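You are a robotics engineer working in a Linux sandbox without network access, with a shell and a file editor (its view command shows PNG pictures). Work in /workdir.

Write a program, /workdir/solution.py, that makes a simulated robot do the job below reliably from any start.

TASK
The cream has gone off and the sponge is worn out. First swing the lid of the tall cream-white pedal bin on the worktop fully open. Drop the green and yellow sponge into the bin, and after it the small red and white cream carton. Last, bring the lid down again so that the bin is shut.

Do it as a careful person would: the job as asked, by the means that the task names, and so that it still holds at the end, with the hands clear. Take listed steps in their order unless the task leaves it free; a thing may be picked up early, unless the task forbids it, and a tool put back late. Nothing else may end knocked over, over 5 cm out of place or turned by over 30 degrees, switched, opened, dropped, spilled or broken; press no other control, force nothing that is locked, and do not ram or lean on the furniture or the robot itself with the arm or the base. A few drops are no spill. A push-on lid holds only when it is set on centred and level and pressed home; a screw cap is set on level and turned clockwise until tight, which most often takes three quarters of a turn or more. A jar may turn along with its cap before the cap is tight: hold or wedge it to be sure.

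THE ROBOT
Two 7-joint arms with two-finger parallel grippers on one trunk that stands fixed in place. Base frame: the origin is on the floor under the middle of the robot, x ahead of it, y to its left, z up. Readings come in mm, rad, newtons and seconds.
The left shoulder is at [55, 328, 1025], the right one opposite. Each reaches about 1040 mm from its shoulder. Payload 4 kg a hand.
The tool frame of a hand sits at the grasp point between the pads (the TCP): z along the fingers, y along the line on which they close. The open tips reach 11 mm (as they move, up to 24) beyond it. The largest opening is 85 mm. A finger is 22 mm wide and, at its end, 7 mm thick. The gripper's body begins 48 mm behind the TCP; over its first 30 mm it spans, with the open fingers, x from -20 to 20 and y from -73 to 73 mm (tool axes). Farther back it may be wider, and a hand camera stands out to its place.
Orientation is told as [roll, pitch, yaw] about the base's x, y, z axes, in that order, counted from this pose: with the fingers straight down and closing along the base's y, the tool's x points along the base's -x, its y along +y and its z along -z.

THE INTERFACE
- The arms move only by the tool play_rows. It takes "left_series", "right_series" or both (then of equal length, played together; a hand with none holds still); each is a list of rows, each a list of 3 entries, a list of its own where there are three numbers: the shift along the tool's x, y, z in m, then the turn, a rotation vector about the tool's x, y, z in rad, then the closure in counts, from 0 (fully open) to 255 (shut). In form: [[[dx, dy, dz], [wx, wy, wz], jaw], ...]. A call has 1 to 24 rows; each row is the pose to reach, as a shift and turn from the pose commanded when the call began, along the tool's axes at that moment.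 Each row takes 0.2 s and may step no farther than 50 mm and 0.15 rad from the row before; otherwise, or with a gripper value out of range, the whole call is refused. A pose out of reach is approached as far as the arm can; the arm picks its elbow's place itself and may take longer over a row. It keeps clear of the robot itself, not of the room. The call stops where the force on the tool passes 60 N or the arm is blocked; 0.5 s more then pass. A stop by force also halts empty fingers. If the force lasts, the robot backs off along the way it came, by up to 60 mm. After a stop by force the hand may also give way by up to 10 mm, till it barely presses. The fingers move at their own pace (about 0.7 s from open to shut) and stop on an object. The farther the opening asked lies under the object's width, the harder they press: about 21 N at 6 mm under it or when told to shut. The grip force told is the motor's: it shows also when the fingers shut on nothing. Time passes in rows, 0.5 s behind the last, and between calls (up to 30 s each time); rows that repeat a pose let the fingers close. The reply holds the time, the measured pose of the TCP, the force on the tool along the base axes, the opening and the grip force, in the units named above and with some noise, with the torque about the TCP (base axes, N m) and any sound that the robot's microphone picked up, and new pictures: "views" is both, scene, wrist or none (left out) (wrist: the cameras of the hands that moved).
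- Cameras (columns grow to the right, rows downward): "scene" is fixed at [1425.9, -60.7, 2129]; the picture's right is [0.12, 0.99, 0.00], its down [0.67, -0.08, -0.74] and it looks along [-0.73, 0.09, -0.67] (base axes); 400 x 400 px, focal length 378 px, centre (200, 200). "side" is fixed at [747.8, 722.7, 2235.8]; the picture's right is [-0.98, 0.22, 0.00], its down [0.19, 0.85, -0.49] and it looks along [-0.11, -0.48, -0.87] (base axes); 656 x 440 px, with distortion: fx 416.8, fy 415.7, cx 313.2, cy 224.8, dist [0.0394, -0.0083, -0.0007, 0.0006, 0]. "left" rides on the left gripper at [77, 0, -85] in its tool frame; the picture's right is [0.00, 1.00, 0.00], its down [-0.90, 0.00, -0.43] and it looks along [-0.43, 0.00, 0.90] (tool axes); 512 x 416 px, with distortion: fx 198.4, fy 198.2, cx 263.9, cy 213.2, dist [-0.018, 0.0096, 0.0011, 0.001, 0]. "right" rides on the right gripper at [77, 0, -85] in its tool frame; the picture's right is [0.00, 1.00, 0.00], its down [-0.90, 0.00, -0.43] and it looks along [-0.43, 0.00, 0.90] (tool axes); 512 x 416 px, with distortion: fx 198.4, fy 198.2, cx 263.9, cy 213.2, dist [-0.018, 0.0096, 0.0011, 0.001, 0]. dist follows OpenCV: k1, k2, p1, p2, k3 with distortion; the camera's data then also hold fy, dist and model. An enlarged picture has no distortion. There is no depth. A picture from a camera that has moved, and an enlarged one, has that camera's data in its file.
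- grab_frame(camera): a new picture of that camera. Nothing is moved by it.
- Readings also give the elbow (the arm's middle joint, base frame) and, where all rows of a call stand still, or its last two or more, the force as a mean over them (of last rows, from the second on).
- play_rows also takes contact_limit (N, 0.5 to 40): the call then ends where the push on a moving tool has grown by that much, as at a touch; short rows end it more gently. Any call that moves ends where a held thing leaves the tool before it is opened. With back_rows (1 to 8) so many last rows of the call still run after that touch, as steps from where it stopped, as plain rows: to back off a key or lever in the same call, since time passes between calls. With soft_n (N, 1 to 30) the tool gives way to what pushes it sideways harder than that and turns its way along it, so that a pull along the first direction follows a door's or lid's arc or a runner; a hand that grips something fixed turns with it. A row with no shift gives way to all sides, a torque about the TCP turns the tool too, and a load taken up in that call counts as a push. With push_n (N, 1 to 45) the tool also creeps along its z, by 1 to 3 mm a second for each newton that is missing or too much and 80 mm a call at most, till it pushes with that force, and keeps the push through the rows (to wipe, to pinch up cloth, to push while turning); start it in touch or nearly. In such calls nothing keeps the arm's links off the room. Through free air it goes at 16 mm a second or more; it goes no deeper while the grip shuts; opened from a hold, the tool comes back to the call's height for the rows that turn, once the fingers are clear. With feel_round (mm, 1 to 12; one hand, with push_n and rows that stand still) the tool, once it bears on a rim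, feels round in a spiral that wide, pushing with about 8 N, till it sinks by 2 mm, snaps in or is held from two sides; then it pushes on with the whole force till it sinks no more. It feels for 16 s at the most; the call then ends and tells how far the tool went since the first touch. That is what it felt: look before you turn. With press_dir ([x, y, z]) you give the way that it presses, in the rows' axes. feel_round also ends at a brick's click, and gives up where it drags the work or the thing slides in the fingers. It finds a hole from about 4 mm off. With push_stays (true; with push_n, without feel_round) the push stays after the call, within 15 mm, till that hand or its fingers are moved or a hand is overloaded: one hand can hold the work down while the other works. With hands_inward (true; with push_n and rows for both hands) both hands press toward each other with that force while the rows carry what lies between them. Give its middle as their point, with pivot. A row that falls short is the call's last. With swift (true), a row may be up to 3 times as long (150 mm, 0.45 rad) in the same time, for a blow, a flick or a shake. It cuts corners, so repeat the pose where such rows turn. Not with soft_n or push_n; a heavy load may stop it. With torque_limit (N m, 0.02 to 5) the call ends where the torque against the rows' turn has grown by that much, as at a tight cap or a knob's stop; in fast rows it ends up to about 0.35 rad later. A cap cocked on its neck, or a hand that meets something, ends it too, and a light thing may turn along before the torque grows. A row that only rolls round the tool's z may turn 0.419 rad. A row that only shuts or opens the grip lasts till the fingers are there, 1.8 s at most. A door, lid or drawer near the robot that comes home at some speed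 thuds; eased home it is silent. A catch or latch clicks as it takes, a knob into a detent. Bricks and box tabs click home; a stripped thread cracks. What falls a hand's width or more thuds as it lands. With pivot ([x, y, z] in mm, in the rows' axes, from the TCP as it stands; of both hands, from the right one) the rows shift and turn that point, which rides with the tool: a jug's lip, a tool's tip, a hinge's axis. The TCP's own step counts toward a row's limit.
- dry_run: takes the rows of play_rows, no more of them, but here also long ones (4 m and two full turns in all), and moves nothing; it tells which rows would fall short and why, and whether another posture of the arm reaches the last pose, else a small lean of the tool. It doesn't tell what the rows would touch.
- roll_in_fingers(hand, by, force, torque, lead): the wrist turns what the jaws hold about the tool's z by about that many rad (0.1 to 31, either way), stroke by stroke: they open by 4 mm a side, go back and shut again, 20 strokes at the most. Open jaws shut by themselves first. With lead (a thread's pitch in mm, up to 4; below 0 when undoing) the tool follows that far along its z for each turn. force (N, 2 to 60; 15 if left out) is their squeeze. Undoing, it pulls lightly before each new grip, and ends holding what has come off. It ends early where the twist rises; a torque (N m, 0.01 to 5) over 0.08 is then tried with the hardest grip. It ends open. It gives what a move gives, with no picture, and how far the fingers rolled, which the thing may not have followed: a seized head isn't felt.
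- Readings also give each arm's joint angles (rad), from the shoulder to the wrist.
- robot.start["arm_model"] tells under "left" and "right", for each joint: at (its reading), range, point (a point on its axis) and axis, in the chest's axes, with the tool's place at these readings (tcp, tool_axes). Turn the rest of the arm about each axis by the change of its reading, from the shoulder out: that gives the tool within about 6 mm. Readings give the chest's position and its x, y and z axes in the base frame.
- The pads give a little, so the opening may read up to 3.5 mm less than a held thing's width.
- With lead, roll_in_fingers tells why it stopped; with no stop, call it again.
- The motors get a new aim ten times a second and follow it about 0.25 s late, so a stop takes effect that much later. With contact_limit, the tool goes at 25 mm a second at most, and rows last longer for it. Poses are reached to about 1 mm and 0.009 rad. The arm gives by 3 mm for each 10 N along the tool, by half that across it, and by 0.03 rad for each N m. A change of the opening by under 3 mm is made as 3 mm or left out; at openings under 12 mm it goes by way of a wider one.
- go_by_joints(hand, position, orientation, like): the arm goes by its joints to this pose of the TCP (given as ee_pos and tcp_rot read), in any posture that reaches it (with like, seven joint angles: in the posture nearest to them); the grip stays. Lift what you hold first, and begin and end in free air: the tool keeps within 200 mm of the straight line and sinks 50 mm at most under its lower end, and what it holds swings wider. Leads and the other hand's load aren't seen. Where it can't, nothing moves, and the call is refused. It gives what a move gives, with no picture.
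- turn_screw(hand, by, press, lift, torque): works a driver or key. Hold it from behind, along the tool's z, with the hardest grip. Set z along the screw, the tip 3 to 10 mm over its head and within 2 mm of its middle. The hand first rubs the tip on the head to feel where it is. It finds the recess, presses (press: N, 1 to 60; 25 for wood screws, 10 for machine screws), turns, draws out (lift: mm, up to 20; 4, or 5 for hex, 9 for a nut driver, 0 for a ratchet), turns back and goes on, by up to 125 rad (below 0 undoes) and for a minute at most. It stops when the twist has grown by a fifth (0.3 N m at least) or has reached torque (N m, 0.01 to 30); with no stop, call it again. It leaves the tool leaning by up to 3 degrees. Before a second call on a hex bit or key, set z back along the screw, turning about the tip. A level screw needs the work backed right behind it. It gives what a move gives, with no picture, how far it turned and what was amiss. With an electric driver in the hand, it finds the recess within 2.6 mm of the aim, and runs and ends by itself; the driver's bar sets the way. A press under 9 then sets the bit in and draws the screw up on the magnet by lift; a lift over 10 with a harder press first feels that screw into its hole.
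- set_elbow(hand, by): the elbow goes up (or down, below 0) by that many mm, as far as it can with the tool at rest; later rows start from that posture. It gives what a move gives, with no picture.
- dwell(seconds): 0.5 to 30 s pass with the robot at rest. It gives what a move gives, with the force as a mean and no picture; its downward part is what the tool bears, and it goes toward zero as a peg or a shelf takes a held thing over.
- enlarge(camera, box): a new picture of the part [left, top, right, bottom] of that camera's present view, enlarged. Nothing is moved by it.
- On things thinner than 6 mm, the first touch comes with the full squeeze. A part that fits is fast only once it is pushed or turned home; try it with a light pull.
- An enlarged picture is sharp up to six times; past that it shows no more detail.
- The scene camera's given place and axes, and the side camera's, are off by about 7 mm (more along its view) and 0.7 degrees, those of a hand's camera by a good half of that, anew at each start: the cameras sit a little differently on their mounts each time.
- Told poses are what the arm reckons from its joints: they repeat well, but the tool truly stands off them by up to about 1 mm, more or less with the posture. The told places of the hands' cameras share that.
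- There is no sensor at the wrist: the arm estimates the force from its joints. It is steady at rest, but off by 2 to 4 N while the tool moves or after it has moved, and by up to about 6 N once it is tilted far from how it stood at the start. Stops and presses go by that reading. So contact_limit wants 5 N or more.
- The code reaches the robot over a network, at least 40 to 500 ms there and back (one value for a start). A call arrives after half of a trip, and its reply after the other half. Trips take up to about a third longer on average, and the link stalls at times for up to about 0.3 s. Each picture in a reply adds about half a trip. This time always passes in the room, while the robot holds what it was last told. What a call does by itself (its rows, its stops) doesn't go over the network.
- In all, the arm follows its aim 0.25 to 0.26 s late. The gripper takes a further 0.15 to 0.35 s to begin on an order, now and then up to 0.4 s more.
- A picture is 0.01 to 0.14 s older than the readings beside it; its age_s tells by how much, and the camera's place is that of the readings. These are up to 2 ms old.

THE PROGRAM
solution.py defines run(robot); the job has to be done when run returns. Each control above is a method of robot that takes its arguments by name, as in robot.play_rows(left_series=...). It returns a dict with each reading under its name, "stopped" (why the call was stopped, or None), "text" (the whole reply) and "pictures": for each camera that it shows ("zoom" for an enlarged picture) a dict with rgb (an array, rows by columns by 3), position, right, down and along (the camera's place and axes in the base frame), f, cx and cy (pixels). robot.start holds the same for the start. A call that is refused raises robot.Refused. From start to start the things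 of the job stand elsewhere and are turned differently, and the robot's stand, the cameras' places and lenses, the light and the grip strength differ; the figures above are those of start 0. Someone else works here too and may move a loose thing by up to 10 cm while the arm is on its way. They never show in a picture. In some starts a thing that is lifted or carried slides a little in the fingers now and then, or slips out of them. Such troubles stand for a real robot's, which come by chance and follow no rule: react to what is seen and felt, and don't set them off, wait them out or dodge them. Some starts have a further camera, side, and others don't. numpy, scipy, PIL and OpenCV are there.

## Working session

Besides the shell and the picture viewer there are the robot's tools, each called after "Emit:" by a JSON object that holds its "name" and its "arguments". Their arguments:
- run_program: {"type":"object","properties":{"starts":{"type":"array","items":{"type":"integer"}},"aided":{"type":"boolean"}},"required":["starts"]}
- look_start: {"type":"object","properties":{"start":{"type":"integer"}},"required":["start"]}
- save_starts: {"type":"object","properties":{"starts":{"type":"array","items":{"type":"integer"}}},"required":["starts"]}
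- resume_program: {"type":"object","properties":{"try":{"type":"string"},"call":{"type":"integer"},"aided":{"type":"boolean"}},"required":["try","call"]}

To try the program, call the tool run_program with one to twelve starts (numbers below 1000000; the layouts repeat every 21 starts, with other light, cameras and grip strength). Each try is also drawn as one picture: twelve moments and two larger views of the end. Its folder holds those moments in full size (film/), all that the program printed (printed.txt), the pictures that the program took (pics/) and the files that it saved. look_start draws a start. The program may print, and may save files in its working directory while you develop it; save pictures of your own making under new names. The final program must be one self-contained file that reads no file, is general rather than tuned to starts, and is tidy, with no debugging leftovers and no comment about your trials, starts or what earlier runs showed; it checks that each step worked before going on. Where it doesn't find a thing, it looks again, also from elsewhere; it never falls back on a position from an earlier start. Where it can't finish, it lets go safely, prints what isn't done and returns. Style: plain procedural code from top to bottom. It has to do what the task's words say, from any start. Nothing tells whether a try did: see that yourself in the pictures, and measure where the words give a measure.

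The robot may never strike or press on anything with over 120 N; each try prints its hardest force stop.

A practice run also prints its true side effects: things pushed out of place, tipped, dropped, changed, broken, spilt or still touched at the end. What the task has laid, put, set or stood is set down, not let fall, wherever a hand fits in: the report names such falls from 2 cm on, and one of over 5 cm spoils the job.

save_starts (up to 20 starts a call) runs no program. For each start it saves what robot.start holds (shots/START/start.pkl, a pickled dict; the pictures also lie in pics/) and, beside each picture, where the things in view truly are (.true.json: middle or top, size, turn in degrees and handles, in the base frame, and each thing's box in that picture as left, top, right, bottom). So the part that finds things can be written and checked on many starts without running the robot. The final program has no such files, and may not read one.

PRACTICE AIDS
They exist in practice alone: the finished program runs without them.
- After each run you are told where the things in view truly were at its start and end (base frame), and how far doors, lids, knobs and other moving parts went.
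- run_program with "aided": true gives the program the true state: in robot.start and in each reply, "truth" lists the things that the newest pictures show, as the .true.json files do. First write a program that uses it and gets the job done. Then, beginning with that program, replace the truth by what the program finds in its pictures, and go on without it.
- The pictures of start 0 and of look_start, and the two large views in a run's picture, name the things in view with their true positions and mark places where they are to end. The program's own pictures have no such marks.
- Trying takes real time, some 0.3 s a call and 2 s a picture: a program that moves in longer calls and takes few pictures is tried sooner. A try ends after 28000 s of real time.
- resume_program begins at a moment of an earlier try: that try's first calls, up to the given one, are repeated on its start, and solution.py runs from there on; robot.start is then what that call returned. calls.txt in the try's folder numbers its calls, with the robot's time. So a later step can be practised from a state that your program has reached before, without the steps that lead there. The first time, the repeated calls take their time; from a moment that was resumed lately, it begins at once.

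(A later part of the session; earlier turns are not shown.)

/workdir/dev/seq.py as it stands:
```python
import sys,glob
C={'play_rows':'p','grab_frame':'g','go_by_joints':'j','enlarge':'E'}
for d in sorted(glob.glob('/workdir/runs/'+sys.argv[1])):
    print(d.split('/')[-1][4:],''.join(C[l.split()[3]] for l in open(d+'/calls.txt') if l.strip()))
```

Emit:
{"name": "run_program", "arguments": {"starts": [180,181,182,183,184,185,186,187,188,189,190,191]}}

```text
start 180: the program ran to its end; ended at 200 s after 106 calls; force stops 0; side effects: none; picture: runs/030_start180/film.png
truly, at the start (base frame, mm): pedal bin lid middle [666.0, 126.0, 1263.0], turned to -0.0 degrees (shut 0.0, open 94.0); sponge middle [647.0, 629.0, 916.0]; pedal bin middle [667.0, 126.0, 1072.0], turned -104.0 degrees; single cream carton middle [753.0, -395.0, 966.0], turned -174.0 degrees; pedal middle [522.0, 163.0, 939.0], turned to -0.0 degrees (shut 0.0, open 6.0); lid middle [753.0, -395.0, 1031.0], turned -174.0 degrees
truly, at the end (base frame, mm): pedal bin lid middle [666.0, 126.0, 1263.0], turned to -0.0 degrees (shut 0.0, open 94.0); sponge middle [706.0, 106.0, 940.0]; pedal bin middle [667.0, 126.0, 1072.0], turned -104.0 degrees; single cream carton middle [625.0, 151.0, 952.0], turned -59.0 degrees
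truly, parts that move: pedal bin lid turns from 0 (shut) to 94 (open) degrees: -0 at the start, -0 to 94 on the way, -0 at the end; pedal turns from 0 (shut) to 6 (open) degrees: -0 at the start, -0 to -0 on the way, -0 at the end; top left drawer unit drawer slides from 0 (shut) to 475 (open) mm: 0 at the start, 0 to 0 on the way, 0 at the end; second left drawer unit drawer slides from 0 (shut) to 475 (open) mm: 0 at the start, 0 to 0 on the way, 0 at the end; hob power key slides from 0 (shut) to 2 (open) mm: -0 at the start, -0 to -0 on the way, -0 at the end; back left ring key slides from 0 (shut) to 2 (open) mm: -0 at the start, -0 to -0 on the way, -0 at the end; front left ring key slides from 0 (shut) to 2 (open) mm: -0 at the start, -0 to -0 on the way, -0 at the end; middle ring key slides from 0 (shut) to 2 (open) mm: -0 at the start, -0 to -0 on the way, -0 at the end
The job is done.

start 181: the program ran to its end; ended at 238 s after 112 calls; force stops 0; side effects: none; picture: runs/030_start181/film.png
truly, at the start (base frame, mm): pedal bin lid middle [700.0, 41.0, 1263.0], turned to -0.0 degrees (shut 0.0, open 94.0); sponge middle [657.0, 471.0, 916.0]; pedal bin middle [700.0, 40.0, 1072.0], turned -180.0 degrees; single cream carton middle [660.0, -288.0, 966.0], turned -9.0 degrees; lid middle [660.0, -288.0, 1031.0], turned -10.0 degrees; pedal middle [700.0, 190.0, 939.0], turned to -0.0 degrees (shut 0.0, open 6.0)
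truly, at the end (base frame, mm): pedal bin lid middle [699.0, 42.0, 1263.0], turned to -0.0 degrees (shut 0.0, open 94.0); sponge middle [688.0, -9.0, 940.0]; pedal bin middle [699.0, 41.0, 1072.0], turned 180.0 degrees; single cream carton middle [679.0, 67.0, 952.0], turned 107.0 degrees
truly, parts that move: pedal bin lid turns from 0 (shut) to 94 (open) degrees: -0 at the start, -0 to 94 on the way, -0 at the end; pedal turns from 0 (shut) to 6 (open) degrees: -0 at the start, -0 to -0 on the way, -0 at the end; top left drawer unit drawer slides from 0 (shut) to 475 (open) mm: 0 at the start, 0 to 0 on the way, 0 at the end; back left ring key slides from 0 (shut) to 2 (open) mm: -0 at the start, -0 to -0 on the way, -0 at the end; front left ring key slides from 0 (shut) to 2 (open) mm: -0 at the start, -0 to -0 on the way, -0 at the end; hob power key slides from 0 (shut) to 2 (open) mm: -0 at the start, -0 to -0 on the way, -0 at the end; middle ring key slides from 0 (shut) to 2 (open) mm: -0 at the start, -0 to -0 on the way, -0 at the end; right ring key slides from 0 (shut) to 2 (open) mm: -0 at the start, -0 to -0 on the way, -0 at the end
The job is done.

start 182: the program ran to its end; ended at 251 s after 117 calls; force stops 0; side effects: none; picture: runs/030_start182/film.png
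truly, at the start (base frame, mm): pedal bin lid middle [686.0, 45.0, 1263.0], turned to -0.0 degrees (shut 0.0, open 94.0); sponge middle [753.0, 306.0, 916.0]; pedal bin middle [686.0, 46.0, 1072.0], turned -1.0 degrees; single cream carton middle [763.0, -402.0, 966.0], turned 72.0 degrees; lid middle [763.0, -402.0, 1031.0], turned 72.0 degrees; pedal middle [683.0, -104.0, 939.0], turned to -0.0 degrees (shut 0.0, open 6.0)
truly, at the end (base frame, mm): pedal bin lid middle [686.0, 45.0, 1263.0], turned to -0.0 degrees (shut 0.0, open 94.0); sponge middle [712.0, 77.0, 940.0]; pedal bin middle [686.0, 46.0, 1072.0], turned -1.0 degrees; single cream carton middle [638.0, -6.0, 952.0], turned 144.0 degrees
truly, parts that move: pedal bin lid turns from 0 (shut) to 94 (open) degrees: -0 at the start, -0 to 94 on the way, -0 at the end; pedal turns from 0 (shut) to 6 (open) degrees: -0 at the start, -0 to -0 on the way, -0 at the end; top left drawer unit drawer slides from 0 (shut) to 475 (open) mm: 0 at the start, 0 to 0 on the way, 0 at the end; front left ring key slides from 0 (shut) to 2 (open) mm: -0 at the start, -0 to -0 on the way, -0 at the end; back left ring key slides from 0 (shut) to 2 (open) mm: -0 at the start, -0 to -0 on the way, -0 at the end; middle ring key slides from 0 (shut) to 2 (open) mm: -0 at the start, -0 to -0 on the way, -0 at the end; hob power key slides from 0 (shut) to 2 (open) mm: -0 at the start, -0 to -0 on the way, -0 at the end; right ring key slides from 0 (shut) to 2 (open) mm: -0 at the start, -0 to -0 on the way, -0 at the end
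The job is done.

start 183: the program ran to its end; ended at 258 s after 113 calls; force stops 0; side effects: none; picture: runs/030_start183/film.png
truly, at the start (base frame, mm): pedal bin lid middle [655.0, -105.0, 1263.0], turned to -0.0 degrees (shut 0.0, open 94.0); sponge middle [643.0, 388.0, 916.0]; pedal bin middle [655.0, -106.0, 1072.0], turned 173.0 degrees; single cream carton middle [739.0, -487.0, 966.0], turned -179.0 degrees; lid middle [739.0, -487.0, 1031.0], turned -179.0 degrees
truly, at the end (base frame, mm): pedal bin lid middle [654.0, -104.0, 1263.0], turned to -0.0 degrees (shut 0.0, open 94.0); sponge middle [706.0, -137.0, 940.0]; pedal bin middle [654.0, -105.0, 1072.0], turned 173.0 degrees; single cream carton middle [631.0, -66.0, 952.0], turned -115.0 degrees
truly, parts that move: pedal bin lid turns from 0 (shut) to 94 (open) degrees: -0 at the start, -0 to 94 on the way, -0 at the end; pedal turns from 0 (shut) to 6 (open) degrees: -0 at the start, -0 to -0 on the way, -0 at the end; top left drawer unit drawer slides from 0 (shut) to 475 (open) mm: 0 at the start, 0 to 0 on the way, 0 at the end; back left ring key slides from 0 (shut) to 2 (open) mm: -0 at the start, -0 to -0 on the way, -0 at the end; hob power key slides from 0 (shut) to 2 (open) mm: -0 at the start, -0 to -0 on the way, -0 at the end; front left ring key slides from 0 (shut) to 2 (open) mm: -0 at the start, -0 to -0 on the way, -0 at the end; second left drawer unit drawer slides from 0 (shut) to 475 (open) mm: 0 at the start, 0 to 0 on the way, 0 at the end; middle ring key slides from 0 (shut) to 2 (open) mm: -0 at the start, -0 to -0 on the way, -0 at the end
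The job is done.

start 184: the program ran to its end; ended at 262 s after 113 calls; force stops 0; side effects: none; picture: runs/030_start184/film.png
truly, at the start (base frame, mm): pedal bin lid middle [712.0, 51.0, 1263.0], turned to -0.0 degrees (shut 0.0, open 94.0); sponge middle [647.0, 373.0, 916.0]; pedal bin middle [712.0, 50.0, 1072.0], turned -176.0 degrees; single cream carton middle [612.0, -252.0, 966.0], turned -151.0 degrees; lid middle [612.0, -252.0, 1031.0], turned -151.0 degrees; pedal middle [701.0, 200.0, 939.0], turned to -0.0 degrees (shut 0.0, open 6.0)
truly, at the end (base frame, mm): pedal bin lid middle [712.0, 50.0, 1263.0], turned to -0.0 degrees (shut 0.0, open 94.0); sponge middle [751.0, 68.0, 970.0]; pedal bin middle [712.0, 49.0, 1072.0], turned -176.0 degrees; single cream carton middle [676.0, 25.0, 952.0], turned 64.0 degrees
truly, parts that move: pedal bin lid turns from 0 (shut) to 94 (open) degrees: -0 at the start, -0 to 94 on the way, -0 at the end; pedal turns from 0 (shut) to 6 (open) degrees: -0 at the start, -0 to -0 on the way, -0 at the end; top left drawer unit drawer slides from 0 (shut) to 475 (open) mm: 0 at the start, 0 to 0 on the way, 0 at the end; second left drawer unit drawer slides from 0 (shut) to 475 (open) mm: 0 at the start, 0 to 0 on the way, 0 at the end; right ring key slides from 0 (shut) to 2 (open) mm: -0 at the start, -0 to -0 on the way, -0 at the end; middle ring key slides from 0 (shut) to 2 (open) mm: -0 at the start, -0 to -0 on the way, -0 at the end; front left ring key slides from 0 (shut) to 2 (open) mm: -0 at the start, -0 to -0 on the way, -0 at the end; hob minus key slides from 0 (shut) to 2 (open) mm: -0 at the start, -0 to -0 on the way, -0 at the end
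The job is done.

start 185: the program ran to its end; ended at 197 s after 104 calls; force stops 0; side effects: none; picture: runs/030_start185/film.png
truly, at the start (base frame, mm): pedal bin lid middle [627.0, 74.0, 1263.0], turned to -0.0 degrees (shut 0.0, open 94.0); sponge middle [629.0, 473.0, 916.0]; pedal bin middle [627.0, 75.0, 1072.0], turned -18.0 degrees; single cream carton middle [550.0, -419.0, 966.0], turned 45.0 degrees; lid middle [550.0, -419.0, 1031.0], turned 45.0 degrees; pedal middle [579.0, -67.0, 939.0], turned to -0.0 degrees (shut 0.0, open 6.0)
truly, at the end (base frame, mm): pedal bin lid middle [626.0, 74.0, 1263.0], turned to -0.0 degrees (shut 0.0, open 94.0); sponge middle [694.0, 88.0, 954.0]; pedal bin middle [627.0, 75.0, 1072.0], turned -19.0 degrees; single cream carton middle [583.0, 60.0, 952.0], turned 100.0 degrees
truly, parts that move: pedal bin lid turns from 0 (shut) to 94 (open) degrees: -0 at the start, -0 to 94 on the way, -0 at the end; pedal turns from 0 (shut) to 6 (open) degrees: -0 at the start, -0 to -0 on the way, -0 at the end; top left drawer unit drawer slides from 0 (shut) to 475 (open) mm: 0 at the start, 0 to 0 on the way, 0 at the end; hob power key slides from 0 (shut) to 2 (open) mm: -0 at the start, -0 to -0 on the way, -0 at the end; back left ring key slides from 0 (shut) to 2 (open) mm: -0 at the start, -0 to -0 on the way, -0 at the end; front left ring key slides from 0 (shut) to 2 (open) mm: -0 at the start, -0 to -0 on the way, -0 at the end; middle ring key slides from 0 (shut) to 2 (open) mm: -0 at the start, -0 to -0 on the way, -0 at the end; second left drawer unit drawer slides from 0 (shut) to 475 (open) mm: 0 at the start, 0 to 0 on the way, 0 at the end
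The job is done.

start 186: the program ran to its end; ended at 266 s after 124 calls; force stops 0; side effects: none; picture: runs/030_start186/film.png
truly, at the start (base frame, mm): pedal bin lid middle [750.0, 41.0, 1263.0], turned to -0.0 degrees (shut 0.0, open 94.0); sponge middle [641.0, 265.0, 916.0]; pedal bin middle [750.0, 40.0, 1072.0], turned -180.0 degrees; single cream carton middle [598.0, -285.0, 966.0], turned -177.0 degrees; lid middle [598.0, -285.0, 1031.0], turned -177.0 degrees; pedal middle [750.0, 190.0, 939.0], turned to -0.0 degrees (shut 0.0, open 6.0)
truly, at the end (base frame, mm): pedal bin lid middle [750.0, 41.0, 1263.0], turned to -0.0 degrees (shut 0.0, open 94.0); sponge middle [802.0, 57.0, 942.0]; pedal bin middle [750.0, 40.0, 1072.0], turned -180.0 degrees; single cream carton middle [724.0, 68.0, 970.0], turned -65.0 degrees
truly, parts that move: pedal bin lid turns from 0 (shut) to 94 (open) degrees: -0 at the start, -0 to 94 on the way, -0 at the end; pedal turns from 0 (shut) to 6 (open) degrees: -0 at the start, -0 to -0 on the way, -0 at the end; top left drawer unit drawer slides from 0 (shut) to 475 (open) mm: 0 at the start, 0 to 0 on the way, 0 at the end; hob minus key slides from 0 (shut) to 2 (open) mm: -0 at the start, -0 to -0 on the way, -0 at the end; right ring key slides from 0 (shut) to 2 (open) mm: -0 at the start, -0 to -0 on the way, -0 at the end; hob plus key slides from 0 (shut) to 2 (open) mm: -0 at the start, -0 to -0 on the way, -0 at the end; middle ring key slides from 0 (shut) to 2 (open) mm: -0 at the start, -0 to -0 on the way, -0 at the end; front left ring key slides from 0 (shut) to 2 (open) mm: -0 at the start, -0 to -0 on the way, -0 at the end
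The job is done.

start 187: the program ran to its end; ended at 221 s after 108 calls; force stops 0; side effects: none; picture: runs/030_start187/film.png
truly, at the start (base frame, mm): pedal bin lid middle [664.0, 11.0, 1263.0], turned to -0.0 degrees (shut 0.0, open 94.0); sponge middle [604.0, 335.0, 916.0]; pedal bin middle [664.0, 12.0, 1072.0], turned -3.0 degrees; single cream carton middle [622.0, -236.0, 966.0], turned 109.0 degrees; lid middle [622.0, -236.0, 1031.0], turned 109.0 degrees; pedal middle [656.0, -138.0, 939.0], turned to -0.0 degrees (shut 0.0, open 6.0)
truly, at the end (base frame, mm): pedal bin lid middle [663.0, 11.0, 1263.0], turned to -0.0 degrees (shut 0.0, open 94.0); sponge middle [707.0, -32.0, 971.0]; pedal bin middle [663.0, 12.0, 1072.0], turned -3.0 degrees; single cream carton middle [610.0, 12.0, 952.0], turned 120.0 degrees
truly, parts that move: pedal bin lid turns from 0 (shut) to 94 (open) degrees: -0 at the start, -0 to 94 on the way, -0 at the end; pedal turns from 0 (shut) to 6 (open) degrees: -0 at the start, -0 to -0 on the way, -0 at the end; top left drawer unit drawer slides from 0 (shut) to 475 (open) mm: 0 at the start, 0 to 0 on the way, 0 at the end; right ring key slides from 0 (shut) to 2 (open) mm: -0 at the start, -0 to -0 on the way, -0 at the end; middle ring key slides from 0 (shut) to 2 (open) mm: -0 at the start, -0 to -0 on the way, -0 at the end; front left ring key slides from 0 (shut) to 2 (open) mm: -0 at the start, -0 to -0 on the way, -0 at the end; back left ring key slides from 0 (shut) to 2 (open) mm: -0 at the start, -0 to -0 on the way, -0 at the end; hob minus key slides from 0 (shut) to 2 (open) mm: -0 at the start, -0 to -0 on the way, -0 at the end
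The job is done.

start 188: the program ran to its end; ended at 246 s after 120 calls; force stops 0; side effects: none; picture: runs/030_start188/film.png
truly, at the start (base frame, mm): pedal bin lid middle [654.0, 114.0, 1263.0], turned to -0.0 degrees (shut 0.0, open 94.0); sponge middle [734.0, 416.0, 916.0]; pedal bin middle [654.0, 113.0, 1072.0], turned -175.0 degrees; single cream carton middle [823.0, -251.0, 966.0], turned 22.0 degrees; pedal middle [642.0, 263.0, 939.0], turned to -0.0 degrees (shut 0.0, open 6.0)
truly, at the end (base frame, mm): pedal bin lid middle [653.0, 114.0, 1263.0], turned to -0.0 degrees (shut 0.0, open 94.0); sponge middle [691.0, 163.0, 940.0]; pedal bin middle [653.0, 113.0, 1072.0], turned -175.0 degrees; single cream carton middle [587.0, 141.0, 952.0], turned 152.0 degrees
truly, parts that move: pedal bin lid turns from 0 (shut) to 94 (open) degrees: -0 at the start, -0 to 94 on the way, -0 at the end; pedal turns from 0 (shut) to 6 (open) degrees: -0 at the start, -0 to -0 on the way, -0 at the end; hob plus key slides from 0 (shut) to 2 (open) mm: -0 at the start, -0 to -0 on the way, -0 at the end; hob minus key slides from 0 (shut) to 2 (open) mm: -0 at the start, -0 to -0 on the way, -0 at the end; right ring key slides from 0 (shut) to 2 (open) mm: -0 at the start, -0 to -0 on the way, -0 at the end; middle ring key slides from 0 (shut) to 2 (open) mm: -0 at the start, -0 to -0 on the way, -0 at the end; front left ring key slides from 0 (shut) to 2 (open) mm: -0 at the start, -0 to -0 on the way, -0 at the end; top left drawer unit drawer slides from 0 (shut) to 475 (open) mm: 0 at the start, 0 to 0 on the way, 0 at the end
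The job is done.

start 189: the program ran to its end; ended at 280 s after 118 calls; force stops 0; side effects: none; picture: runs/030_start189/film.png
truly, at the start (base frame, mm): pedal bin lid middle [777.0, 37.0, 1263.0], turned to -0.0 degrees (shut 0.0, open 94.0); sponge middle [663.0, 557.0, 916.0]; pedal bin middle [777.0, 38.0, 1072.0], turned 6.0 degrees; single cream carton middle [682.0, -447.0, 966.0], turned 4.0 degrees; lid middle [682.0, -447.0, 1031.0], turned 4.0 degrees
truly, at the end (base frame, mm): pedal bin lid middle [777.0, 37.0, 1263.0], turned to -0.0 degrees (shut 0.0, open 94.0); sponge middle [814.0, -24.0, 971.0]; pedal bin middle [777.0, 38.0, 1072.0], turned 6.0 degrees; single cream carton middle [738.0, 17.0, 952.0], turned -151.0 degrees
truly, parts that move: pedal bin lid turns from 0 (shut) to 94 (open) degrees: -0 at the start, -0 to 94 on the way, -0 at the end; pedal turns from 0 (shut) to 6 (open) degrees: -0 at the start, -0 to -0 on the way, -0 at the end; top left drawer unit drawer slides from 0 (shut) to 475 (open) mm: 0 at the start, 0 to 0 on the way, 0 at the end; hob power key slides from 0 (shut) to 2 (open) mm: -0 at the start, -0 to -0 on the way, -0 at the end; second left drawer unit drawer slides from 0 (shut) to 475 (open) mm: 0 at the start, 0 to 0 on the way, 0 at the end; back left ring key slides from 0 (shut) to 2 (open) mm: -0 at the start, -0 to -0 on the way, -0 at the end; front left ring key slides from 0 (shut) to 2 (open) mm: -0 at the start, -0 to -0 on the way, -0 at the end; middle ring key slides from 0 (shut) to 2 (open) mm: -0 at the start, -0 to -0 on the way, -0 at the end
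The job is done.

start 190: the program ran to its end; ended at 280 s after 120 calls; force stops 0; side effects: none; picture: runs/030_start190/film.png
truly, at the start (base frame, mm): pedal bin lid middle [709.0, -145.0, 1263.0], turned to -0.0 degrees (shut 0.0, open 94.0); sponge middle [439.0, 258.0, 916.0]; pedal bin middle [710.0, -145.0, 1072.0], turned -94.0 degrees; single cream carton middle [414.0, -497.0, 966.0], turned -7.0 degrees; lid middle [414.0, -497.0, 1031.0], turned -7.0 degrees; pedal middle [560.0, -135.0, 939.0], turned to -0.0 degrees (shut 0.0, open 6.0); top left drawer unit drawer middle [627.0, 330.0, 779.0], slid to 0.0 (shut 0.0, open 475.0); teaspoon middle [675.0, 120.0, 907.0], turned -96.0 degrees; medium steel bowl middle [771.0, -432.0, 952.0], turned -90.0 degrees
truly, at the end (base frame, mm): pedal bin lid middle [709.0, -145.0, 1263.0], turned to -0.0 degrees (shut 0.0, open 94.0); sponge middle [669.0, -101.0, 940.0]; pedal bin middle [710.0, -145.0, 1072.0], turned -94.0 degrees; single cream carton middle [654.0, -186.0, 952.0], turned -138.0 degrees
truly, parts that move: pedal bin lid turns from 0 (shut) to 94 (open) degrees: -0 at the start, -0 to 94 on the way, -0 at the end; pedal turns from 0 (shut) to 6 (open) degrees: -0 at the start, -0 to -0 on the way, -0 at the end; top left drawer unit drawer slides from 0 (shut) to 475 (open) mm: 0 at the start, 0 to 0 on the way, 0 at the end; back left ring key slides from 0 (shut) to 2 (open) mm: -0 at the start, -0 to -0 on the way, -0 at the end; front left ring key slides from 0 (shut) to 2 (open) mm: -0 at the start, -0 to -0 on the way, -0 at the end; middle ring key slides from 0 (shut) to 2 (open) mm: -0 at the start, -0 to -0 on the way, -0 at the end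; hob power key slides from 0 (shut) to 2 (open) mm: -0 at the start, -0 to -0 on the way, -0 at the end; right ring key slides from 0 (shut) to 2 (open) mm: -0 at the start, -0 to -0 on the way, -0 at the end
The job is done.

start 191: the program ran to its end; ended at 220 s after 112 calls; force stops 0; side effects: none; picture: runs/030_start191/film.png
truly, at the start (base frame, mm): pedal bin lid middle [602.0, -27.0, 1263.0], turned to -0.0 degrees (shut 0.0, open 94.0); sponge middle [576.0, 290.0, 916.0]; pedal bin middle [602.0, -28.0, 1072.0], turned -179.0 degrees; single cream carton middle [547.0, -307.0, 966.0], turned 153.0 degrees; lid middle [547.0, -307.0, 1031.0], turned 153.0 degrees; pedal middle [600.0, 122.0, 939.0], turned to -0.0 degrees (shut 0.0, open 6.0)
truly, at the end (base frame, mm): pedal bin lid middle [602.0, -27.0, 1263.0], turned to -0.0 degrees (shut 0.0, open 94.0); sponge middle [583.0, 26.0, 940.0]; pedal bin middle [602.0, -28.0, 1072.0], turned -179.0 degrees; single cream carton middle [593.0, -77.0, 952.0], turned -116.0 degrees
truly, parts that move: pedal bin lid turns from 0 (shut) to 94 (open) degrees: -0 at the start, -0 to 94 on the way, -0 at the end; pedal turns from 0 (shut) to 6 (open) degrees: -0 at the start, -0 to -0 on the way, -0 at the end; top left drawer unit drawer slides from 0 (shut) to 475 (open) mm: 0 at the start, 0 to 0 on the way, 0 at the end; back left ring key slides from 0 (shut) to 2 (open) mm: -0 at the start, -0 to -0 on the way, -0 at the end; hob power key slides from 0 (shut) to 2 (open) mm: -0 at the start, -0 to -0 on the way, -0 at the end; front left ring key slides from 0 (shut) to 2 (open) mm: -0 at the start, -0 to -0 on the way, -0 at the end; second left drawer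 unit drawer slides from 0 (shut) to 475 (open) mm: 0 at the start, 0 to 0 on the way, 0 at the end; middle ring key slides from 0 (shut) to 2 (open) mm: -0 at the start, -0 to -0 on the way, -0 at the end
The job is done.
```

Emit:
{"name": "run_program", "arguments": {"starts": [192,193,194,195,196,197,198,199,200]}}

```text
start 192: the program ran to its end; ended at 294 s after 140 calls; force stops 0; side effects: none; picture: runs/031_start192/film.png
truly, at the start (base frame, mm): pedal bin lid middle [466.0, 516.0, 1263.0], turned to -0.0 degrees (shut 0.0, open 94.0); sponge middle [122.0, 757.0, 916.0]; pedal bin middle [465.0, 516.0, 1072.0], turned 50.0 degrees; single cream carton middle [750.0, 286.0, 966.0], turned -55.0 degrees; pedal middle [579.0, 419.0, 939.0], turned to -0.0 degrees (shut 0.0, open 6.0); lid middle [750.0, 286.0, 1031.0], turned -55.0 degrees
truly, at the end (base frame, mm): pedal bin lid middle [466.0, 516.0, 1263.0], turned to -0.0 degrees (shut 0.0, open 94.0); sponge middle [428.0, 471.0, 957.0]; pedal bin middle [465.0, 516.0, 1072.0], turned 49.0 degrees; single cream carton middle [497.0, 455.0, 952.0], turned 37.0 degrees
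truly, parts that move: pedal bin lid turns from 0 (shut) to 94 (open) degrees: -0 at the start, -0 to 94 on the way, -0 at the end; pedal turns from 0 (shut) to 6 (open) degrees: -0 at the start, -0 to -0 on the way, -0 at the end; top left drawer unit drawer slides from 0 (shut) to 475 (open) mm: 0 at the start, 0 to 0 on the way, 0 at the end; hob power key slides from 0 (shut) to 2 (open) mm: -0 at the start, -0 to -0 on the way, -0 at the end; back left ring key slides from 0 (shut) to 2 (open) mm: -0 at the start, -0 to -0 on the way, -0 at the end; front left ring key slides from 0 (shut) to 2 (open) mm: -0 at the start, -0 to -0 on the way, -0 at the end; second left drawer unit drawer slides from 0 (shut) to 475 (open) mm: 0 at the start, 0 to 0 on the way, 0 at the end; middle ring key slides from 0 (shut) to 2 (open) mm: -0 at the start, -0 to -0 on the way, -0 at the end
The job is done.

start 193: the program ran to its end; ended at 211 s after 106 calls; force stops 0; side effects: none; picture: runs/031_start193/film.png
truly, at the start (base frame, mm): pedal bin lid middle [688.0, 24.0, 1263.0], turned to -0.0 degrees (shut 0.0, open 94.0); sponge middle [593.0, 315.0, 916.0]; pedal bin middle [688.0, 25.0, 1072.0], turned -2.0 degrees; single cream carton middle [502.0, -435.0, 966.0], turned 22.0 degrees; lid middle [502.0, -435.0, 1031.0], turned 21.0 degrees; pedal middle [683.0, -125.0, 939.0], turned to -0.0 degrees (shut 0.0, open 6.0); teaspoon middle [725.0, 270.0, 907.0], turned -96.0 degrees
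truly, at the end (base frame, mm): pedal bin lid middle [686.0, 24.0, 1263.0], turned to -0.0 degrees (shut 0.0, open 94.0); sponge middle [743.0, -1.0, 940.0]; pedal bin middle [686.0, 25.0, 1072.0], turned -2.0 degrees; single cream carton middle [633.0, 50.0, 952.0], turned 136.0 degrees
truly, parts that move: pedal bin lid turns from 0 (shut) to 94 (open) degrees: -0 at the start, -0 to 94 on the way, -0 at the end; pedal turns from 0 (shut) to 6 (open) degrees: -0 at the start, -0 to -0 on the way, -0 at the end; top left drawer unit drawer slides from 0 (shut) to 475 (open) mm: 0 at the start, 0 to 0 on the way, 0 at the end; middle ring key slides from 0 (shut) to 2 (open) mm: -0 at the start, -0 to -0 on the way, -0 at the end; right ring key slides from 0 (shut) to 2 (open) mm: -0 at the start, -0 to -0 on the way, -0 at the end; front left ring key slides from 0 (shut) to 2 (open) mm: -0 at the start, -0 to -0 on the way, -0 at the end; back left ring key slides from 0 (shut) to 2 (open) mm: -0 at the start, -0 to -0 on the way, -0 at the end; hob minus key slides from 0 (shut) to 2 (open) mm: -0 at the start, -0 to -0 on the way, -0 at the end
The job is done.

start 194: the program ran to its end; ended at 220 s after 114 calls; force stops 0; side effects: none; picture: runs/031_start194/film.png
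truly, at the start (base frame, mm): pedal bin lid middle [681.0, 25.0, 1263.0], turned to -0.0 degrees (shut 0.0, open 94.0); sponge middle [646.0, 305.0, 916.0]; pedal bin middle [681.0, 24.0, 1072.0], turned -179.0 degrees; single cream carton middle [610.0, -329.0, 966.0], turned -75.0 degrees; lid middle [610.0, -329.0, 1031.0], turned -75.0 degrees; pedal middle [679.0, 174.0, 939.0], turned to -0.0 degrees (shut 0.0, open 6.0)
truly, at the end (base frame, mm): pedal bin lid middle [680.0, 26.0, 1263.0], turned to -0.0 degrees (shut 0.0, open 94.0); sponge middle [650.0, -6.0, 940.0]; pedal bin middle [680.0, 24.0, 1072.0], turned -179.0 degrees; single cream carton middle [650.0, 82.0, 952.0], turned -153.0 degrees
truly, parts that move: pedal bin lid turns from 0 (shut) to 94 (open) degrees: -0 at the start, -0 to 94 on the way, -0 at the end; pedal turns from 0 (shut) to 6 (open) degrees: -0 at the start, -0 to -0 on the way, -0 at the end; top left drawer unit drawer slides from 0 (shut) to 475 (open) mm: 0 at the start, 0 to 0 on the way, 0 at the end; second left drawer unit drawer slides from 0 (shut) to 475 (open) mm: 0 at the start, 0 to 0 on the way, 0 at the end
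The job is done.

start 195: the program ran to its end; ended at 214 s after 111 calls; force stops 0; side effects: none; picture: runs/031_start195/film.png
truly, at the start (base frame, mm): pedal bin lid middle [657.0, 60.0, 1263.0], turned to -0.0 degrees (shut 0.0, open 94.0); sponge middle [700.0, 576.0, 916.0]; pedal bin middle [657.0, 59.0, 1072.0], turned -170.0 degrees; single cream carton middle [683.0, -244.0, 966.0], turned -97.0 degrees; lid middle [683.0, -244.0, 1031.0], turned -97.0 degrees; pedal middle [630.0, 207.0, 939.0], turned to -0.0 degrees (shut 0.0, open 6.0)
truly, at the end (base frame, mm): pedal bin lid middle [656.0, 60.0, 1263.0], turned to -0.0 degrees (shut 0.0, open 94.0); sponge middle [620.0, 91.0, 957.0]; pedal bin middle [656.0, 59.0, 1072.0], turned -170.0 degrees; single cream carton middle [628.0, -6.0, 952.0], turned -17.0 degrees
truly, parts that move: pedal bin lid turns from 0 (shut) to 94 (open) degrees: -0 at the start, -0 to 94 on the way, -0 at the end; pedal turns from 0 (shut) to 6 (open) degrees: -0 at the start, -0 to -0 on the way, -0 at the end; top left drawer unit drawer slides from 0 (shut) to 475 (open) mm: 0 at the start, 0 to 0 on the way, 0 at the end; hob power key slides from 0 (shut) to 2 (open) mm: -0 at the start, -0 to -0 on the way, -0 at the end; back left ring key slides from 0 (shut) to 2 (open) mm: -0 at the start, -0 to -0 on the way, -0 at the end; front left ring key slides from 0 (shut) to 2 (open) mm: -0 at the start, -0 to -0 on the way, -0 at the end; middle ring key slides from 0 (shut) to 2 (open) mm: -0 at the start, -0 to -0 on the way, -0 at the end; right ring key slides from 0 (shut) to 2 (open) mm: -0 at the start, -0 to -0 on the way, -0 at the end
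The job is done.

start 196: the program ran to its end; ended at 233 s after 112 calls; force stops 0; side effects: none; picture: runs/031_start196/film.png
truly, at the start (base frame, mm): pedal bin lid middle [725.0, 63.0, 1263.0], turned to -0.0 degrees (shut 0.0, open 94.0); sponge middle [648.0, 508.0, 916.0]; pedal bin middle [725.0, 62.0, 1072.0], turned 171.0 degrees; single cream carton middle [531.0, -271.0, 966.0], turned -6.0 degrees; lid middle [531.0, -271.0, 1031.0], turned -6.0 degrees; pedal middle [748.0, 210.0, 939.0], turned to -0.0 degrees (shut 0.0, open 6.0)
truly, at the end (base frame, mm): pedal bin lid middle [725.0, 63.0, 1263.0], turned to -0.0 degrees (shut 0.0, open 94.0); sponge middle [784.0, 88.0, 948.0]; pedal bin middle [725.0, 62.0, 1072.0], turned 171.0 degrees; single cream carton middle [705.0, 104.0, 955.0], turned 164.0 degrees
truly, parts that move: pedal bin lid turns from 0 (shut) to 94 (open) degrees: -0 at the start, -0 to 94 on the way, -0 at the end; pedal turns from 0 (shut) to 6 (open) degrees: -0 at the start, -0 to -0 on the way, -0 at the end; hob minus key slides from 0 (shut) to 2 (open) mm: -0 at the start, -0 to -0 on the way, -0 at the end; hob plus key slides from 0 (shut) to 2 (open) mm: -0 at the start, -0 to -0 on the way, -0 at the end; right ring key slides from 0 (shut) to 2 (open) mm: -0 at the start, -0 to -0 on the way, -0 at the end; middle ring key slides from 0 (shut) to 2 (open) mm: -0 at the start, -0 to -0 on the way, -0 at the end; front left ring key slides from 0 (shut) to 2 (open) mm: -0 at the start, -0 to -0 on the way, -0 at the end; back left ring key slides from 0 (shut) to 2 (open) mm: -0 at the start, -0 to -0 on the way, -0 at the end
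The job is done.

start 197: the program ran to its end; ended at 340 s after 165 calls; force stops 0; side effects: none; picture: runs/031_start197/film.png
truly, at the start (base frame, mm): pedal bin lid middle [495.0, 561.0, 1263.0], turned to -0.0 degrees (shut 0.0, open 94.0); sponge middle [130.0, 554.0, 916.0]; pedal bin middle [496.0, 562.0, 1072.0], turned -43.0 degrees; single cream carton middle [704.0, 101.0, 966.0], turned 79.0 degrees; teaspoon middle [286.0, 739.0, 907.0], turned -51.0 degrees; wooden spoon middle [297.0, 820.0, 908.0], turned -41.0 degrees; pedal middle [393.0, 453.0, 939.0], turned to -0.0 degrees (shut 0.0, open 6.0); right ring key middle [402.0, 890.0, 903.0], slid to -0.0 (shut 0.0, open 2.0); middle ring key middle [374.0, 919.0, 903.0], slid to -0.0 (shut 0.0, open 2.0); hob minus key middle [445.0, 848.0, 903.0], slid to -0.0 (shut 0.0, open 2.0); front left ring key middle [346.0, 947.0, 903.0], slid to -0.0 (shut 0.0, open 2.0); hob plus key middle [473.0, 820.0, 903.0], slid to -0.0 (shut 0.0, open 2.0); back left ring key middle [317.0, 975.0, 903.0], slid to -0.0 (shut 0.0, open 2.0); hob power key middle [275.0, 1018.0, 903.0], slid to -0.0 (shut 0.0, open 2.0)
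truly, at the end (base frame, mm): pedal bin lid middle [495.0, 561.0, 1263.0], turned to -0.0 degrees (shut 0.0, open 94.0); sponge middle [497.0, 494.0, 970.0]; pedal bin middle [496.0, 562.0, 1072.0], turned -43.0 degrees; single cream carton middle [558.0, 579.0, 993.0], turned 117.0 degrees; pedal middle [393.0, 453.0, 939.0], turned to -0.0 degrees (shut 0.0, open 6.0); lid middle [584.0, 592.0, 1050.0], turned 117.0 degrees
truly, parts that move: pedal bin lid turns from 0 (shut) to 94 (open) degrees: -0 at the start, -0 to 94 on the way, -0 at the end; pedal turns from 0 (shut) to 6 (open) degrees: -0 at the start, -0 to -0 on the way, -0 at the end; right ring key slides from 0 (shut) to 2 (open) mm: -0 at the start, -0 to -0 on the way, -0 at the end; middle ring key slides from 0 (shut) to 2 (open) mm: -0 at the start, -0 to -0 on the way, -0 at the end; hob minus key slides from 0 (shut) to 2 (open) mm: -0 at the start, -0 to -0 on the way, -0 at the end; front left ring key slides from 0 (shut) to 2 (open) mm: -0 at the start, -0 to -0 on the way, -0 at the end; hob plus key slides from 0 (shut) to 2 (open) mm: -0 at the start, -0 to -0 on the way, -0 at the end; back left ring key slides from 0 (shut) to 2 (open) mm: -0 at the start, -0 to -0 on the way, -0 at the end
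The job is done.

start 198: the program ran to its end; ended at 240 s after 127 calls; force stops 0; side effects: none; picture: runs/031_start198/film.png
truly, at the start (base frame, mm): pedal bin lid middle [572.0, -472.0, 1263.0], turned to -0.0 degrees (shut 0.0, open 94.0); sponge middle [768.0, -147.0, 916.0]; pedal bin middle [573.0, -472.0, 1072.0], turned -129.0 degrees; single cream carton middle [296.0, -536.0, 966.0], turned -132.0 degrees; lid middle [296.0, -536.0, 1031.0], turned -132.0 degrees; medium steel bowl middle [452.0, -780.0, 952.0], turned -135.0 degrees; vanilla batter middle [450.0, -784.0, 916.0]; pedal middle [457.0, -377.0, 939.0], turned to -0.0 degrees (shut 0.0, open 6.0)
truly, at the end (base frame, mm): pedal bin lid middle [571.0, -472.0, 1263.0], turned to -0.0 degrees (shut 0.0, open 94.0); sponge middle [636.0, -474.0, 964.0]; pedal bin middle [572.0, -472.0, 1072.0], turned -129.0 degrees; single cream carton middle [532.0, -453.0, 957.0], turned -122.0 degrees; pedal middle [456.0, -377.0, 939.0], turned to -0.0 degrees (shut 0.0, open 6.0)
truly, parts that move: pedal bin lid turns from 0 (shut) to 94 (open) degrees: -0 at the start, -0 to 94 on the way, -0 at the end; pedal turns from 0 (shut) to 6 (open) degrees: -0 at the start, -0 to -0 on the way, -0 at the end; top left drawer unit drawer slides from 0 (shut) to 475 (open) mm: 0 at the start, 0 to 0 on the way, 0 at the end; front left ring key slides from 0 (shut) to 2 (open) mm: -0 at the start, -0 to -0 on the way, -0 at the end; middle ring key slides from 0 (shut) to 2 (open) mm: -0 at the start, -0 to -0 on the way, -0 at the end; back left ring key slides from 0 (shut) to 2 (open) mm: -0 at the start, -0 to -0 on the way, -0 at the end; right ring key slides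 from 0 (shut) to 2 (open) mm: -0 at the start, -0 to -0 on the way, -0 at the end; hob power key slides from 0 (shut) to 2 (open) mm: -0 at the start, -0 to -0 on the way, -0 at the end
The job is done.

start 199: the program ran to its end; ended at 223 s after 116 calls; force stops 0; side effects: none; picture: runs/031_start199/film.png
truly, at the start (base frame, mm): pedal bin lid middle [650.0, 41.0, 1263.0], turned to -0.0 degrees (shut 0.0, open 94.0); sponge middle [603.0, 375.0, 916.0]; pedal bin middle [650.0, 40.0, 1072.0], turned -180.0 degrees; single cream carton middle [466.0, -102.0, 966.0], turned 167.0 degrees; lid middle [466.0, -102.0, 1031.0], turned 167.0 degrees; pedal middle [650.0, 190.0, 939.0], turned to -0.0 degrees (shut 0.0, open 6.0); teaspoon middle [725.0, 320.0, 907.0], turned -96.0 degrees
truly, at the end (base frame, mm): pedal bin lid middle [649.0, 41.0, 1263.0], turned to -0.0 degrees (shut 0.0, open 94.0); sponge middle [705.0, 73.0, 940.0]; pedal bin middle [649.0, 40.0, 1072.0], turned -180.0 degrees; single cream carton middle [604.0, 52.0, 952.0], turned -31.0 degrees
truly, parts that move: pedal bin lid turns from 0 (shut) to 94 (open) degrees: -0 at the start, -0 to 94 on the way, -0 at the end; pedal turns from 0 (shut) to 6 (open) degrees: -0 at the start, -0 to -0 on the way, -0 at the end; middle ring key slides from 0 (shut) to 2 (open) mm: -0 at the start, -0 to -0 on the way, -0 at the end; front left ring key slides from 0 (shut) to 2 (open) mm: -0 at the start, -0 to -0 on the way, -0 at the end; right ring key slides from 0 (shut) to 2 (open) mm: -0 at the start, -0 to -0 on the way, -0 at the end; back left ring key slides from 0 (shut) to 2 (open) mm: -0 at the start, -0 to -0 on the way, -0 at the end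; hob minus key slides from 0 (shut) to 2 (open) mm: -0 at the start, -0 to -0 on the way, -0 at the end; hob power key slides from 0 (shut) to 2 (open) mm: -0 at the start, -0 to -0 on the way, -0 at the end
The job is done.

start 200: the program ran to its end; ended at 200 s after 105 calls; force stops 0; side effects: none; picture: runs/031_start200/film.png
truly, at the start (base frame, mm): pedal bin lid middle [630.0, 60.0, 1263.0], turned to -0.0 degrees (shut 0.0, open 94.0); sponge middle [557.0, 394.0, 916.0]; pedal bin middle [630.0, 61.0, 1072.0], turned 2.0 degrees; single cream carton middle [593.0, -366.0, 966.0], turned 132.0 degrees; lid middle [593.0, -366.0, 1031.0], turned 132.0 degrees; pedal middle [636.0, -89.0, 939.0], turned to -0.0 degrees (shut 0.0, open 6.0)
truly, at the end (base frame, mm): pedal bin lid middle [629.0, 60.0, 1263.0], turned to -0.0 degrees (shut 0.0, open 94.0); sponge middle [648.0, 155.0, 972.0]; pedal bin middle [629.0, 61.0, 1072.0], turned 2.0 degrees; single cream carton middle [625.0, 74.0, 952.0], turned 156.0 degrees
truly, parts that move: pedal bin lid turns from 0 (shut) to 94 (open) degrees: -0 at the start, -0 to 94 on the way, -0 at the end; pedal turns from 0 (shut) to 6 (open) degrees: -0 at the start, -0 to -0 on the way, -0 at the end; top left drawer unit drawer slides from 0 (shut) to 475 (open) mm: 0 at the start, 0 to 0 on the way, 0 at the end; middle ring key slides from 0 (shut) to 2 (open) mm: -0 at the start, -0 to -0 on the way, -0 at the end; front left ring key slides from 0 (shut) to 2 (open) mm: -0 at the start, -0 to -0 on the way, -0 at the end; second left drawer unit drawer slides from 0 (shut) to 475 (open) mm: 0 at the start, 0 to 0 on the way, 0 at the end; right ring key slides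 from 0 (shut) to 2 (open) mm: -0 at the start, -0 to -0 on the way, -0 at the end; back left ring key slides from 0 (shut) to 2 (open) mm: -0 at the start, -0 to -0 on the way, -0 at the end
The job is done.
```

```bash
cd /workdir/dev && python3 seq.py '03[01]_*'
```

```text
start180 ppggggpjjjjgEppjjjjgEjjpjjggggpppppggggppjjggggpgpgpppppggggpgEjggggjgpgppppggggpgEppjjpggggpppppggggppjjj
start181 ppggggpjjjjgEjjpjjjjgEpppjjpggggpppppggggppjjggggjjgpgpppppggggpgEpggggjgpgpppppggggpgEpjjppjpggggpppppggggjppjj
start182 ppggggpjjjjgEjjpjjjgEjjjpjjpggggpppppggggppjggggjjpgpgpppppggggpgEpjjjjpggggjjgpgppppggggpgEppgEppjpggggpppppggggppjj
start183 ppggggpjjjjgEjjpjjjgEjjjpjjpggggpppppggggpjpggggjjgpgpppppggggpgEpjggggjpgpgpppppggggpgEpjjjppjpggggpppppggggppjj
start184 ppggggpjjjjgEjjpjjpgEjjjppjjpggggpppppggggppjggggjgpgppppggggpgEpjggggjgpgpppppggggpgEpjpgEppjpggggpppppggggppjj
start185 ppggggpjjjjgEjpjjjjgEjjpjjpggggpppppggggppggggpgpgpppppggggpgEpjggggjgpgpppppggggpgEpppggggpppppggggppjj
start186 ppggggpjjjjgEjjpjjjjgEjjpjjpggggpppppggggppjggggjjgpgppppggggpgjjjjjgEjjggggjgpgpppppggggpgEpjjpjjgEjjpjpggggpppppggggpjppjj
start187 ppggggpjjjjgEjjpjjjjgEjjpjjpggggpppppggggppjggggjpgpgpppppggggpgEpjjggggpgpgppppggggpgEppjpggggpppppggggppjj
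start188 ppggggpjjjjgEjpjjjjgEjjppjjpggggpppppggggppjjggggpgpgppppggggpgEpjggggjgpgpppppggggpgEpjjjpjgEjppjjjpggggpppppggggppjjjp
start189 ppggggpjjjjgEjjpjjjjgEjjppjjpggggpppppggggppjggggjjgpgpppppggggpgEpjjjpggggpgpgpppppggggpgEjjjgEjjpjpggggpppppggggppjj
start190 ppggggpjjjjgEjjpjjjgEjjjpjpjjpggggpppppggggppjjggggjgpgpppppggggpgEjjjgEjjggggjjgpgppppggggpgEjpjjjpggggpppppggggppjjjp
start191 ppggggpjjjjgEjjpjjjjgEjppjjjpggggpppppggggppjjggggpgpgppppggggpgEjggggpgpgpppppggggpgEpjjppjpggggpppppggggjppjjp
start192 ppggggjjjpgEjjjjjjpjjgEjjpppjjggggpppppggggppjjpggggpgpgpppppggggpgEpjjppjjjjpgEpjjjpggggpjjjpgpgppppggggpgEpjjjjpppjjjpggggpppppggggppjjjjp
start193 ppggggpjjjjgEjjpjjjjgEppjjpggggpppppggggppjggggpgpgpppppggggpgEpjjggggpgpgppppggggpgEppjpggggpppppggggppjj
start194 ppggggpjjjjgEjjpjjjjgEpppjjjjjjpggggpppppggggppjjggggjjgpgppppggggpgEjggggpgpgpppppggggpgEpjjppjpggggpppppggggppjj
start195 ppggggpjjjjgEppjjjjgEjjpjjpggggpppppggggppjggggjjgpgpppppggggpgEjggggpgpgpppppggggpgEpjjppjpggggpppppggggpjppjj
start196 ppggggpjjjjgEjjpjjjjgEjjpjjpggggpppppggggppjggggjgpgppppggggpgEpggggjgpgpppppggggpgEpjjjppgEpppggggpppppggggppjj
start197 ppggggpjjgEpjjpjjjgEjjpjjpjppjjpggggppjjjjgEjjjgEjjppjjjjjppppppggggppjjjggggpjjjpgpgppppggggpgpppgEpggggjjgpgpppppjggggjgpgppppggggpgEjpppppjjjpggggpppppggggppjjj
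start198 ppggggjjjgEjjjjjgEjjppjjpjpppppjjppjjjjpggggpppppggggppjjjggggpjjgpgppppggggpgEjggggpgpgppppggggpgEppjjpggggpppppggggppjjj
start199 ppggggpjjjjgEppjjjjgEjjppjjpggggpppppggggppjjggggpgpgppppggggpgEpggggjjgpgppppggggpgpjjjjppgEppjpggggpppppggggpjppjj
start200 ppggggpjjjjgEjpjjjgEjpjjpggggpppppggggpjpggggpgpgpppppggggpgEpjjpggggjgpgppppggggpgEppjpggggpppppggggppjj
```

```bash
cd /workdir/runs/031_start197 && sed -n 104,140p calls.txt | awk '{printf "%s:%s:%s  ",$1,$2,$4}'; echo; ls pics | grep -v json | tail -40 | tr '\n' ' '; ls film
```

```text
104:213.9:grab_frame  105:214.1:grab_frame  106:220.7:go_by_joints  107:223.2:go_by_joints  108:223.2:grab_frame  109:226.3:play_rows  110:226.4:grab_frame  111:230.0:play_rows  112:231.4:play_rows  113:233.2:play_rows  114:235.0:play_rows  115:236.3:play_rows  116:239.9:go_by_joints  117:240.1:grab_frame  118:240.2:grab_frame  119:240.4:grab_frame  120:240.6:grab_frame  121:253.6:go_by_joints  122:253.7:grab_frame  123:258.1:play_rows  124:258.2:grab_frame  125:262.8:play_rows  126:264.2:play_rows  127:265.9:play_rows  128:271.5:play_rows  129:271.6:grab_frame  130:271.7:grab_frame  131:271.9:grab_frame  132:272.1:grab_frame  133:274.6:play_rows  134:274.7:grab_frame  135:274.8:enlarge  136:278.6:go_by_joints  137:281.0:play_rows  138:285.0:play_rows  139:287.7:play_rows  140:290.9:play_rows  
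090_side.png 097_scene.png 098_right.png 099_left.png 100_side.png 107_left.png 110_left.png 116_scene.png 117_right.png 118_left.png 119_side.png 121_left.png 126_left.png 127_zoom.png 129_scene.png 130_right.png 131_left.png 132_side.png 135_left.png 138_left.png 146_scene.png 147_right.png 148_left.png 149_side.png 152_left.png 154_left.png 160_scene.png 161_right.png 162_left.png 163_side.png 165_left.png 166_zoom.png 179_scene.png 180_right.png 181_left.png 182_side.png 189_scene.png 190_right.png 191_left.png 192_side.png 00_0s.png
01_20s.png
02_49s.png
03_73s.png
04_102s.png
05_130s.png
06_151s.png
07_186s.png
08_214s.png
09_254s.png
10_304s.png
11_340s.png
```

View /workdir/runs/031_start197/film.png

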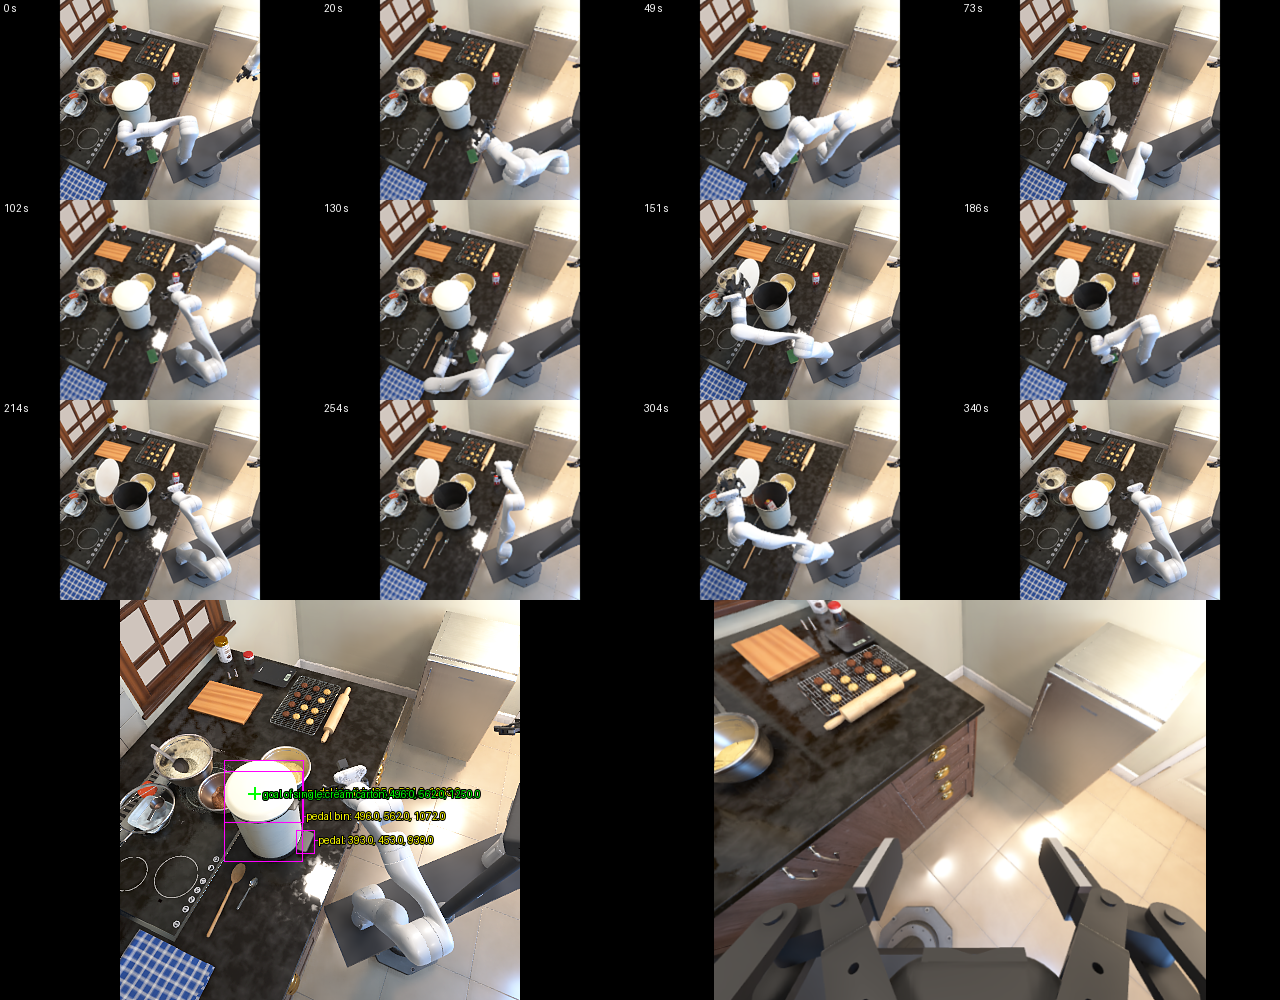

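```bash
cd /workdir/runs/031_start197/pics && python3 - <<'E'
from PIL import Image
fs=['135_left.png','138_left.png','148_left.png','152_left.png','154_left.png','166_zoom.png']
W=Image.new('RGB',(1536,832))
for k,f in enumerate(fs):
    im=Image.open(f).convert('RGB'); im.thumbnail((512,416)); W.paste(im,((k%3)*512,(k//3)*416))
W.save('/tmp/a.png')
E
```

```text
(no output)
```

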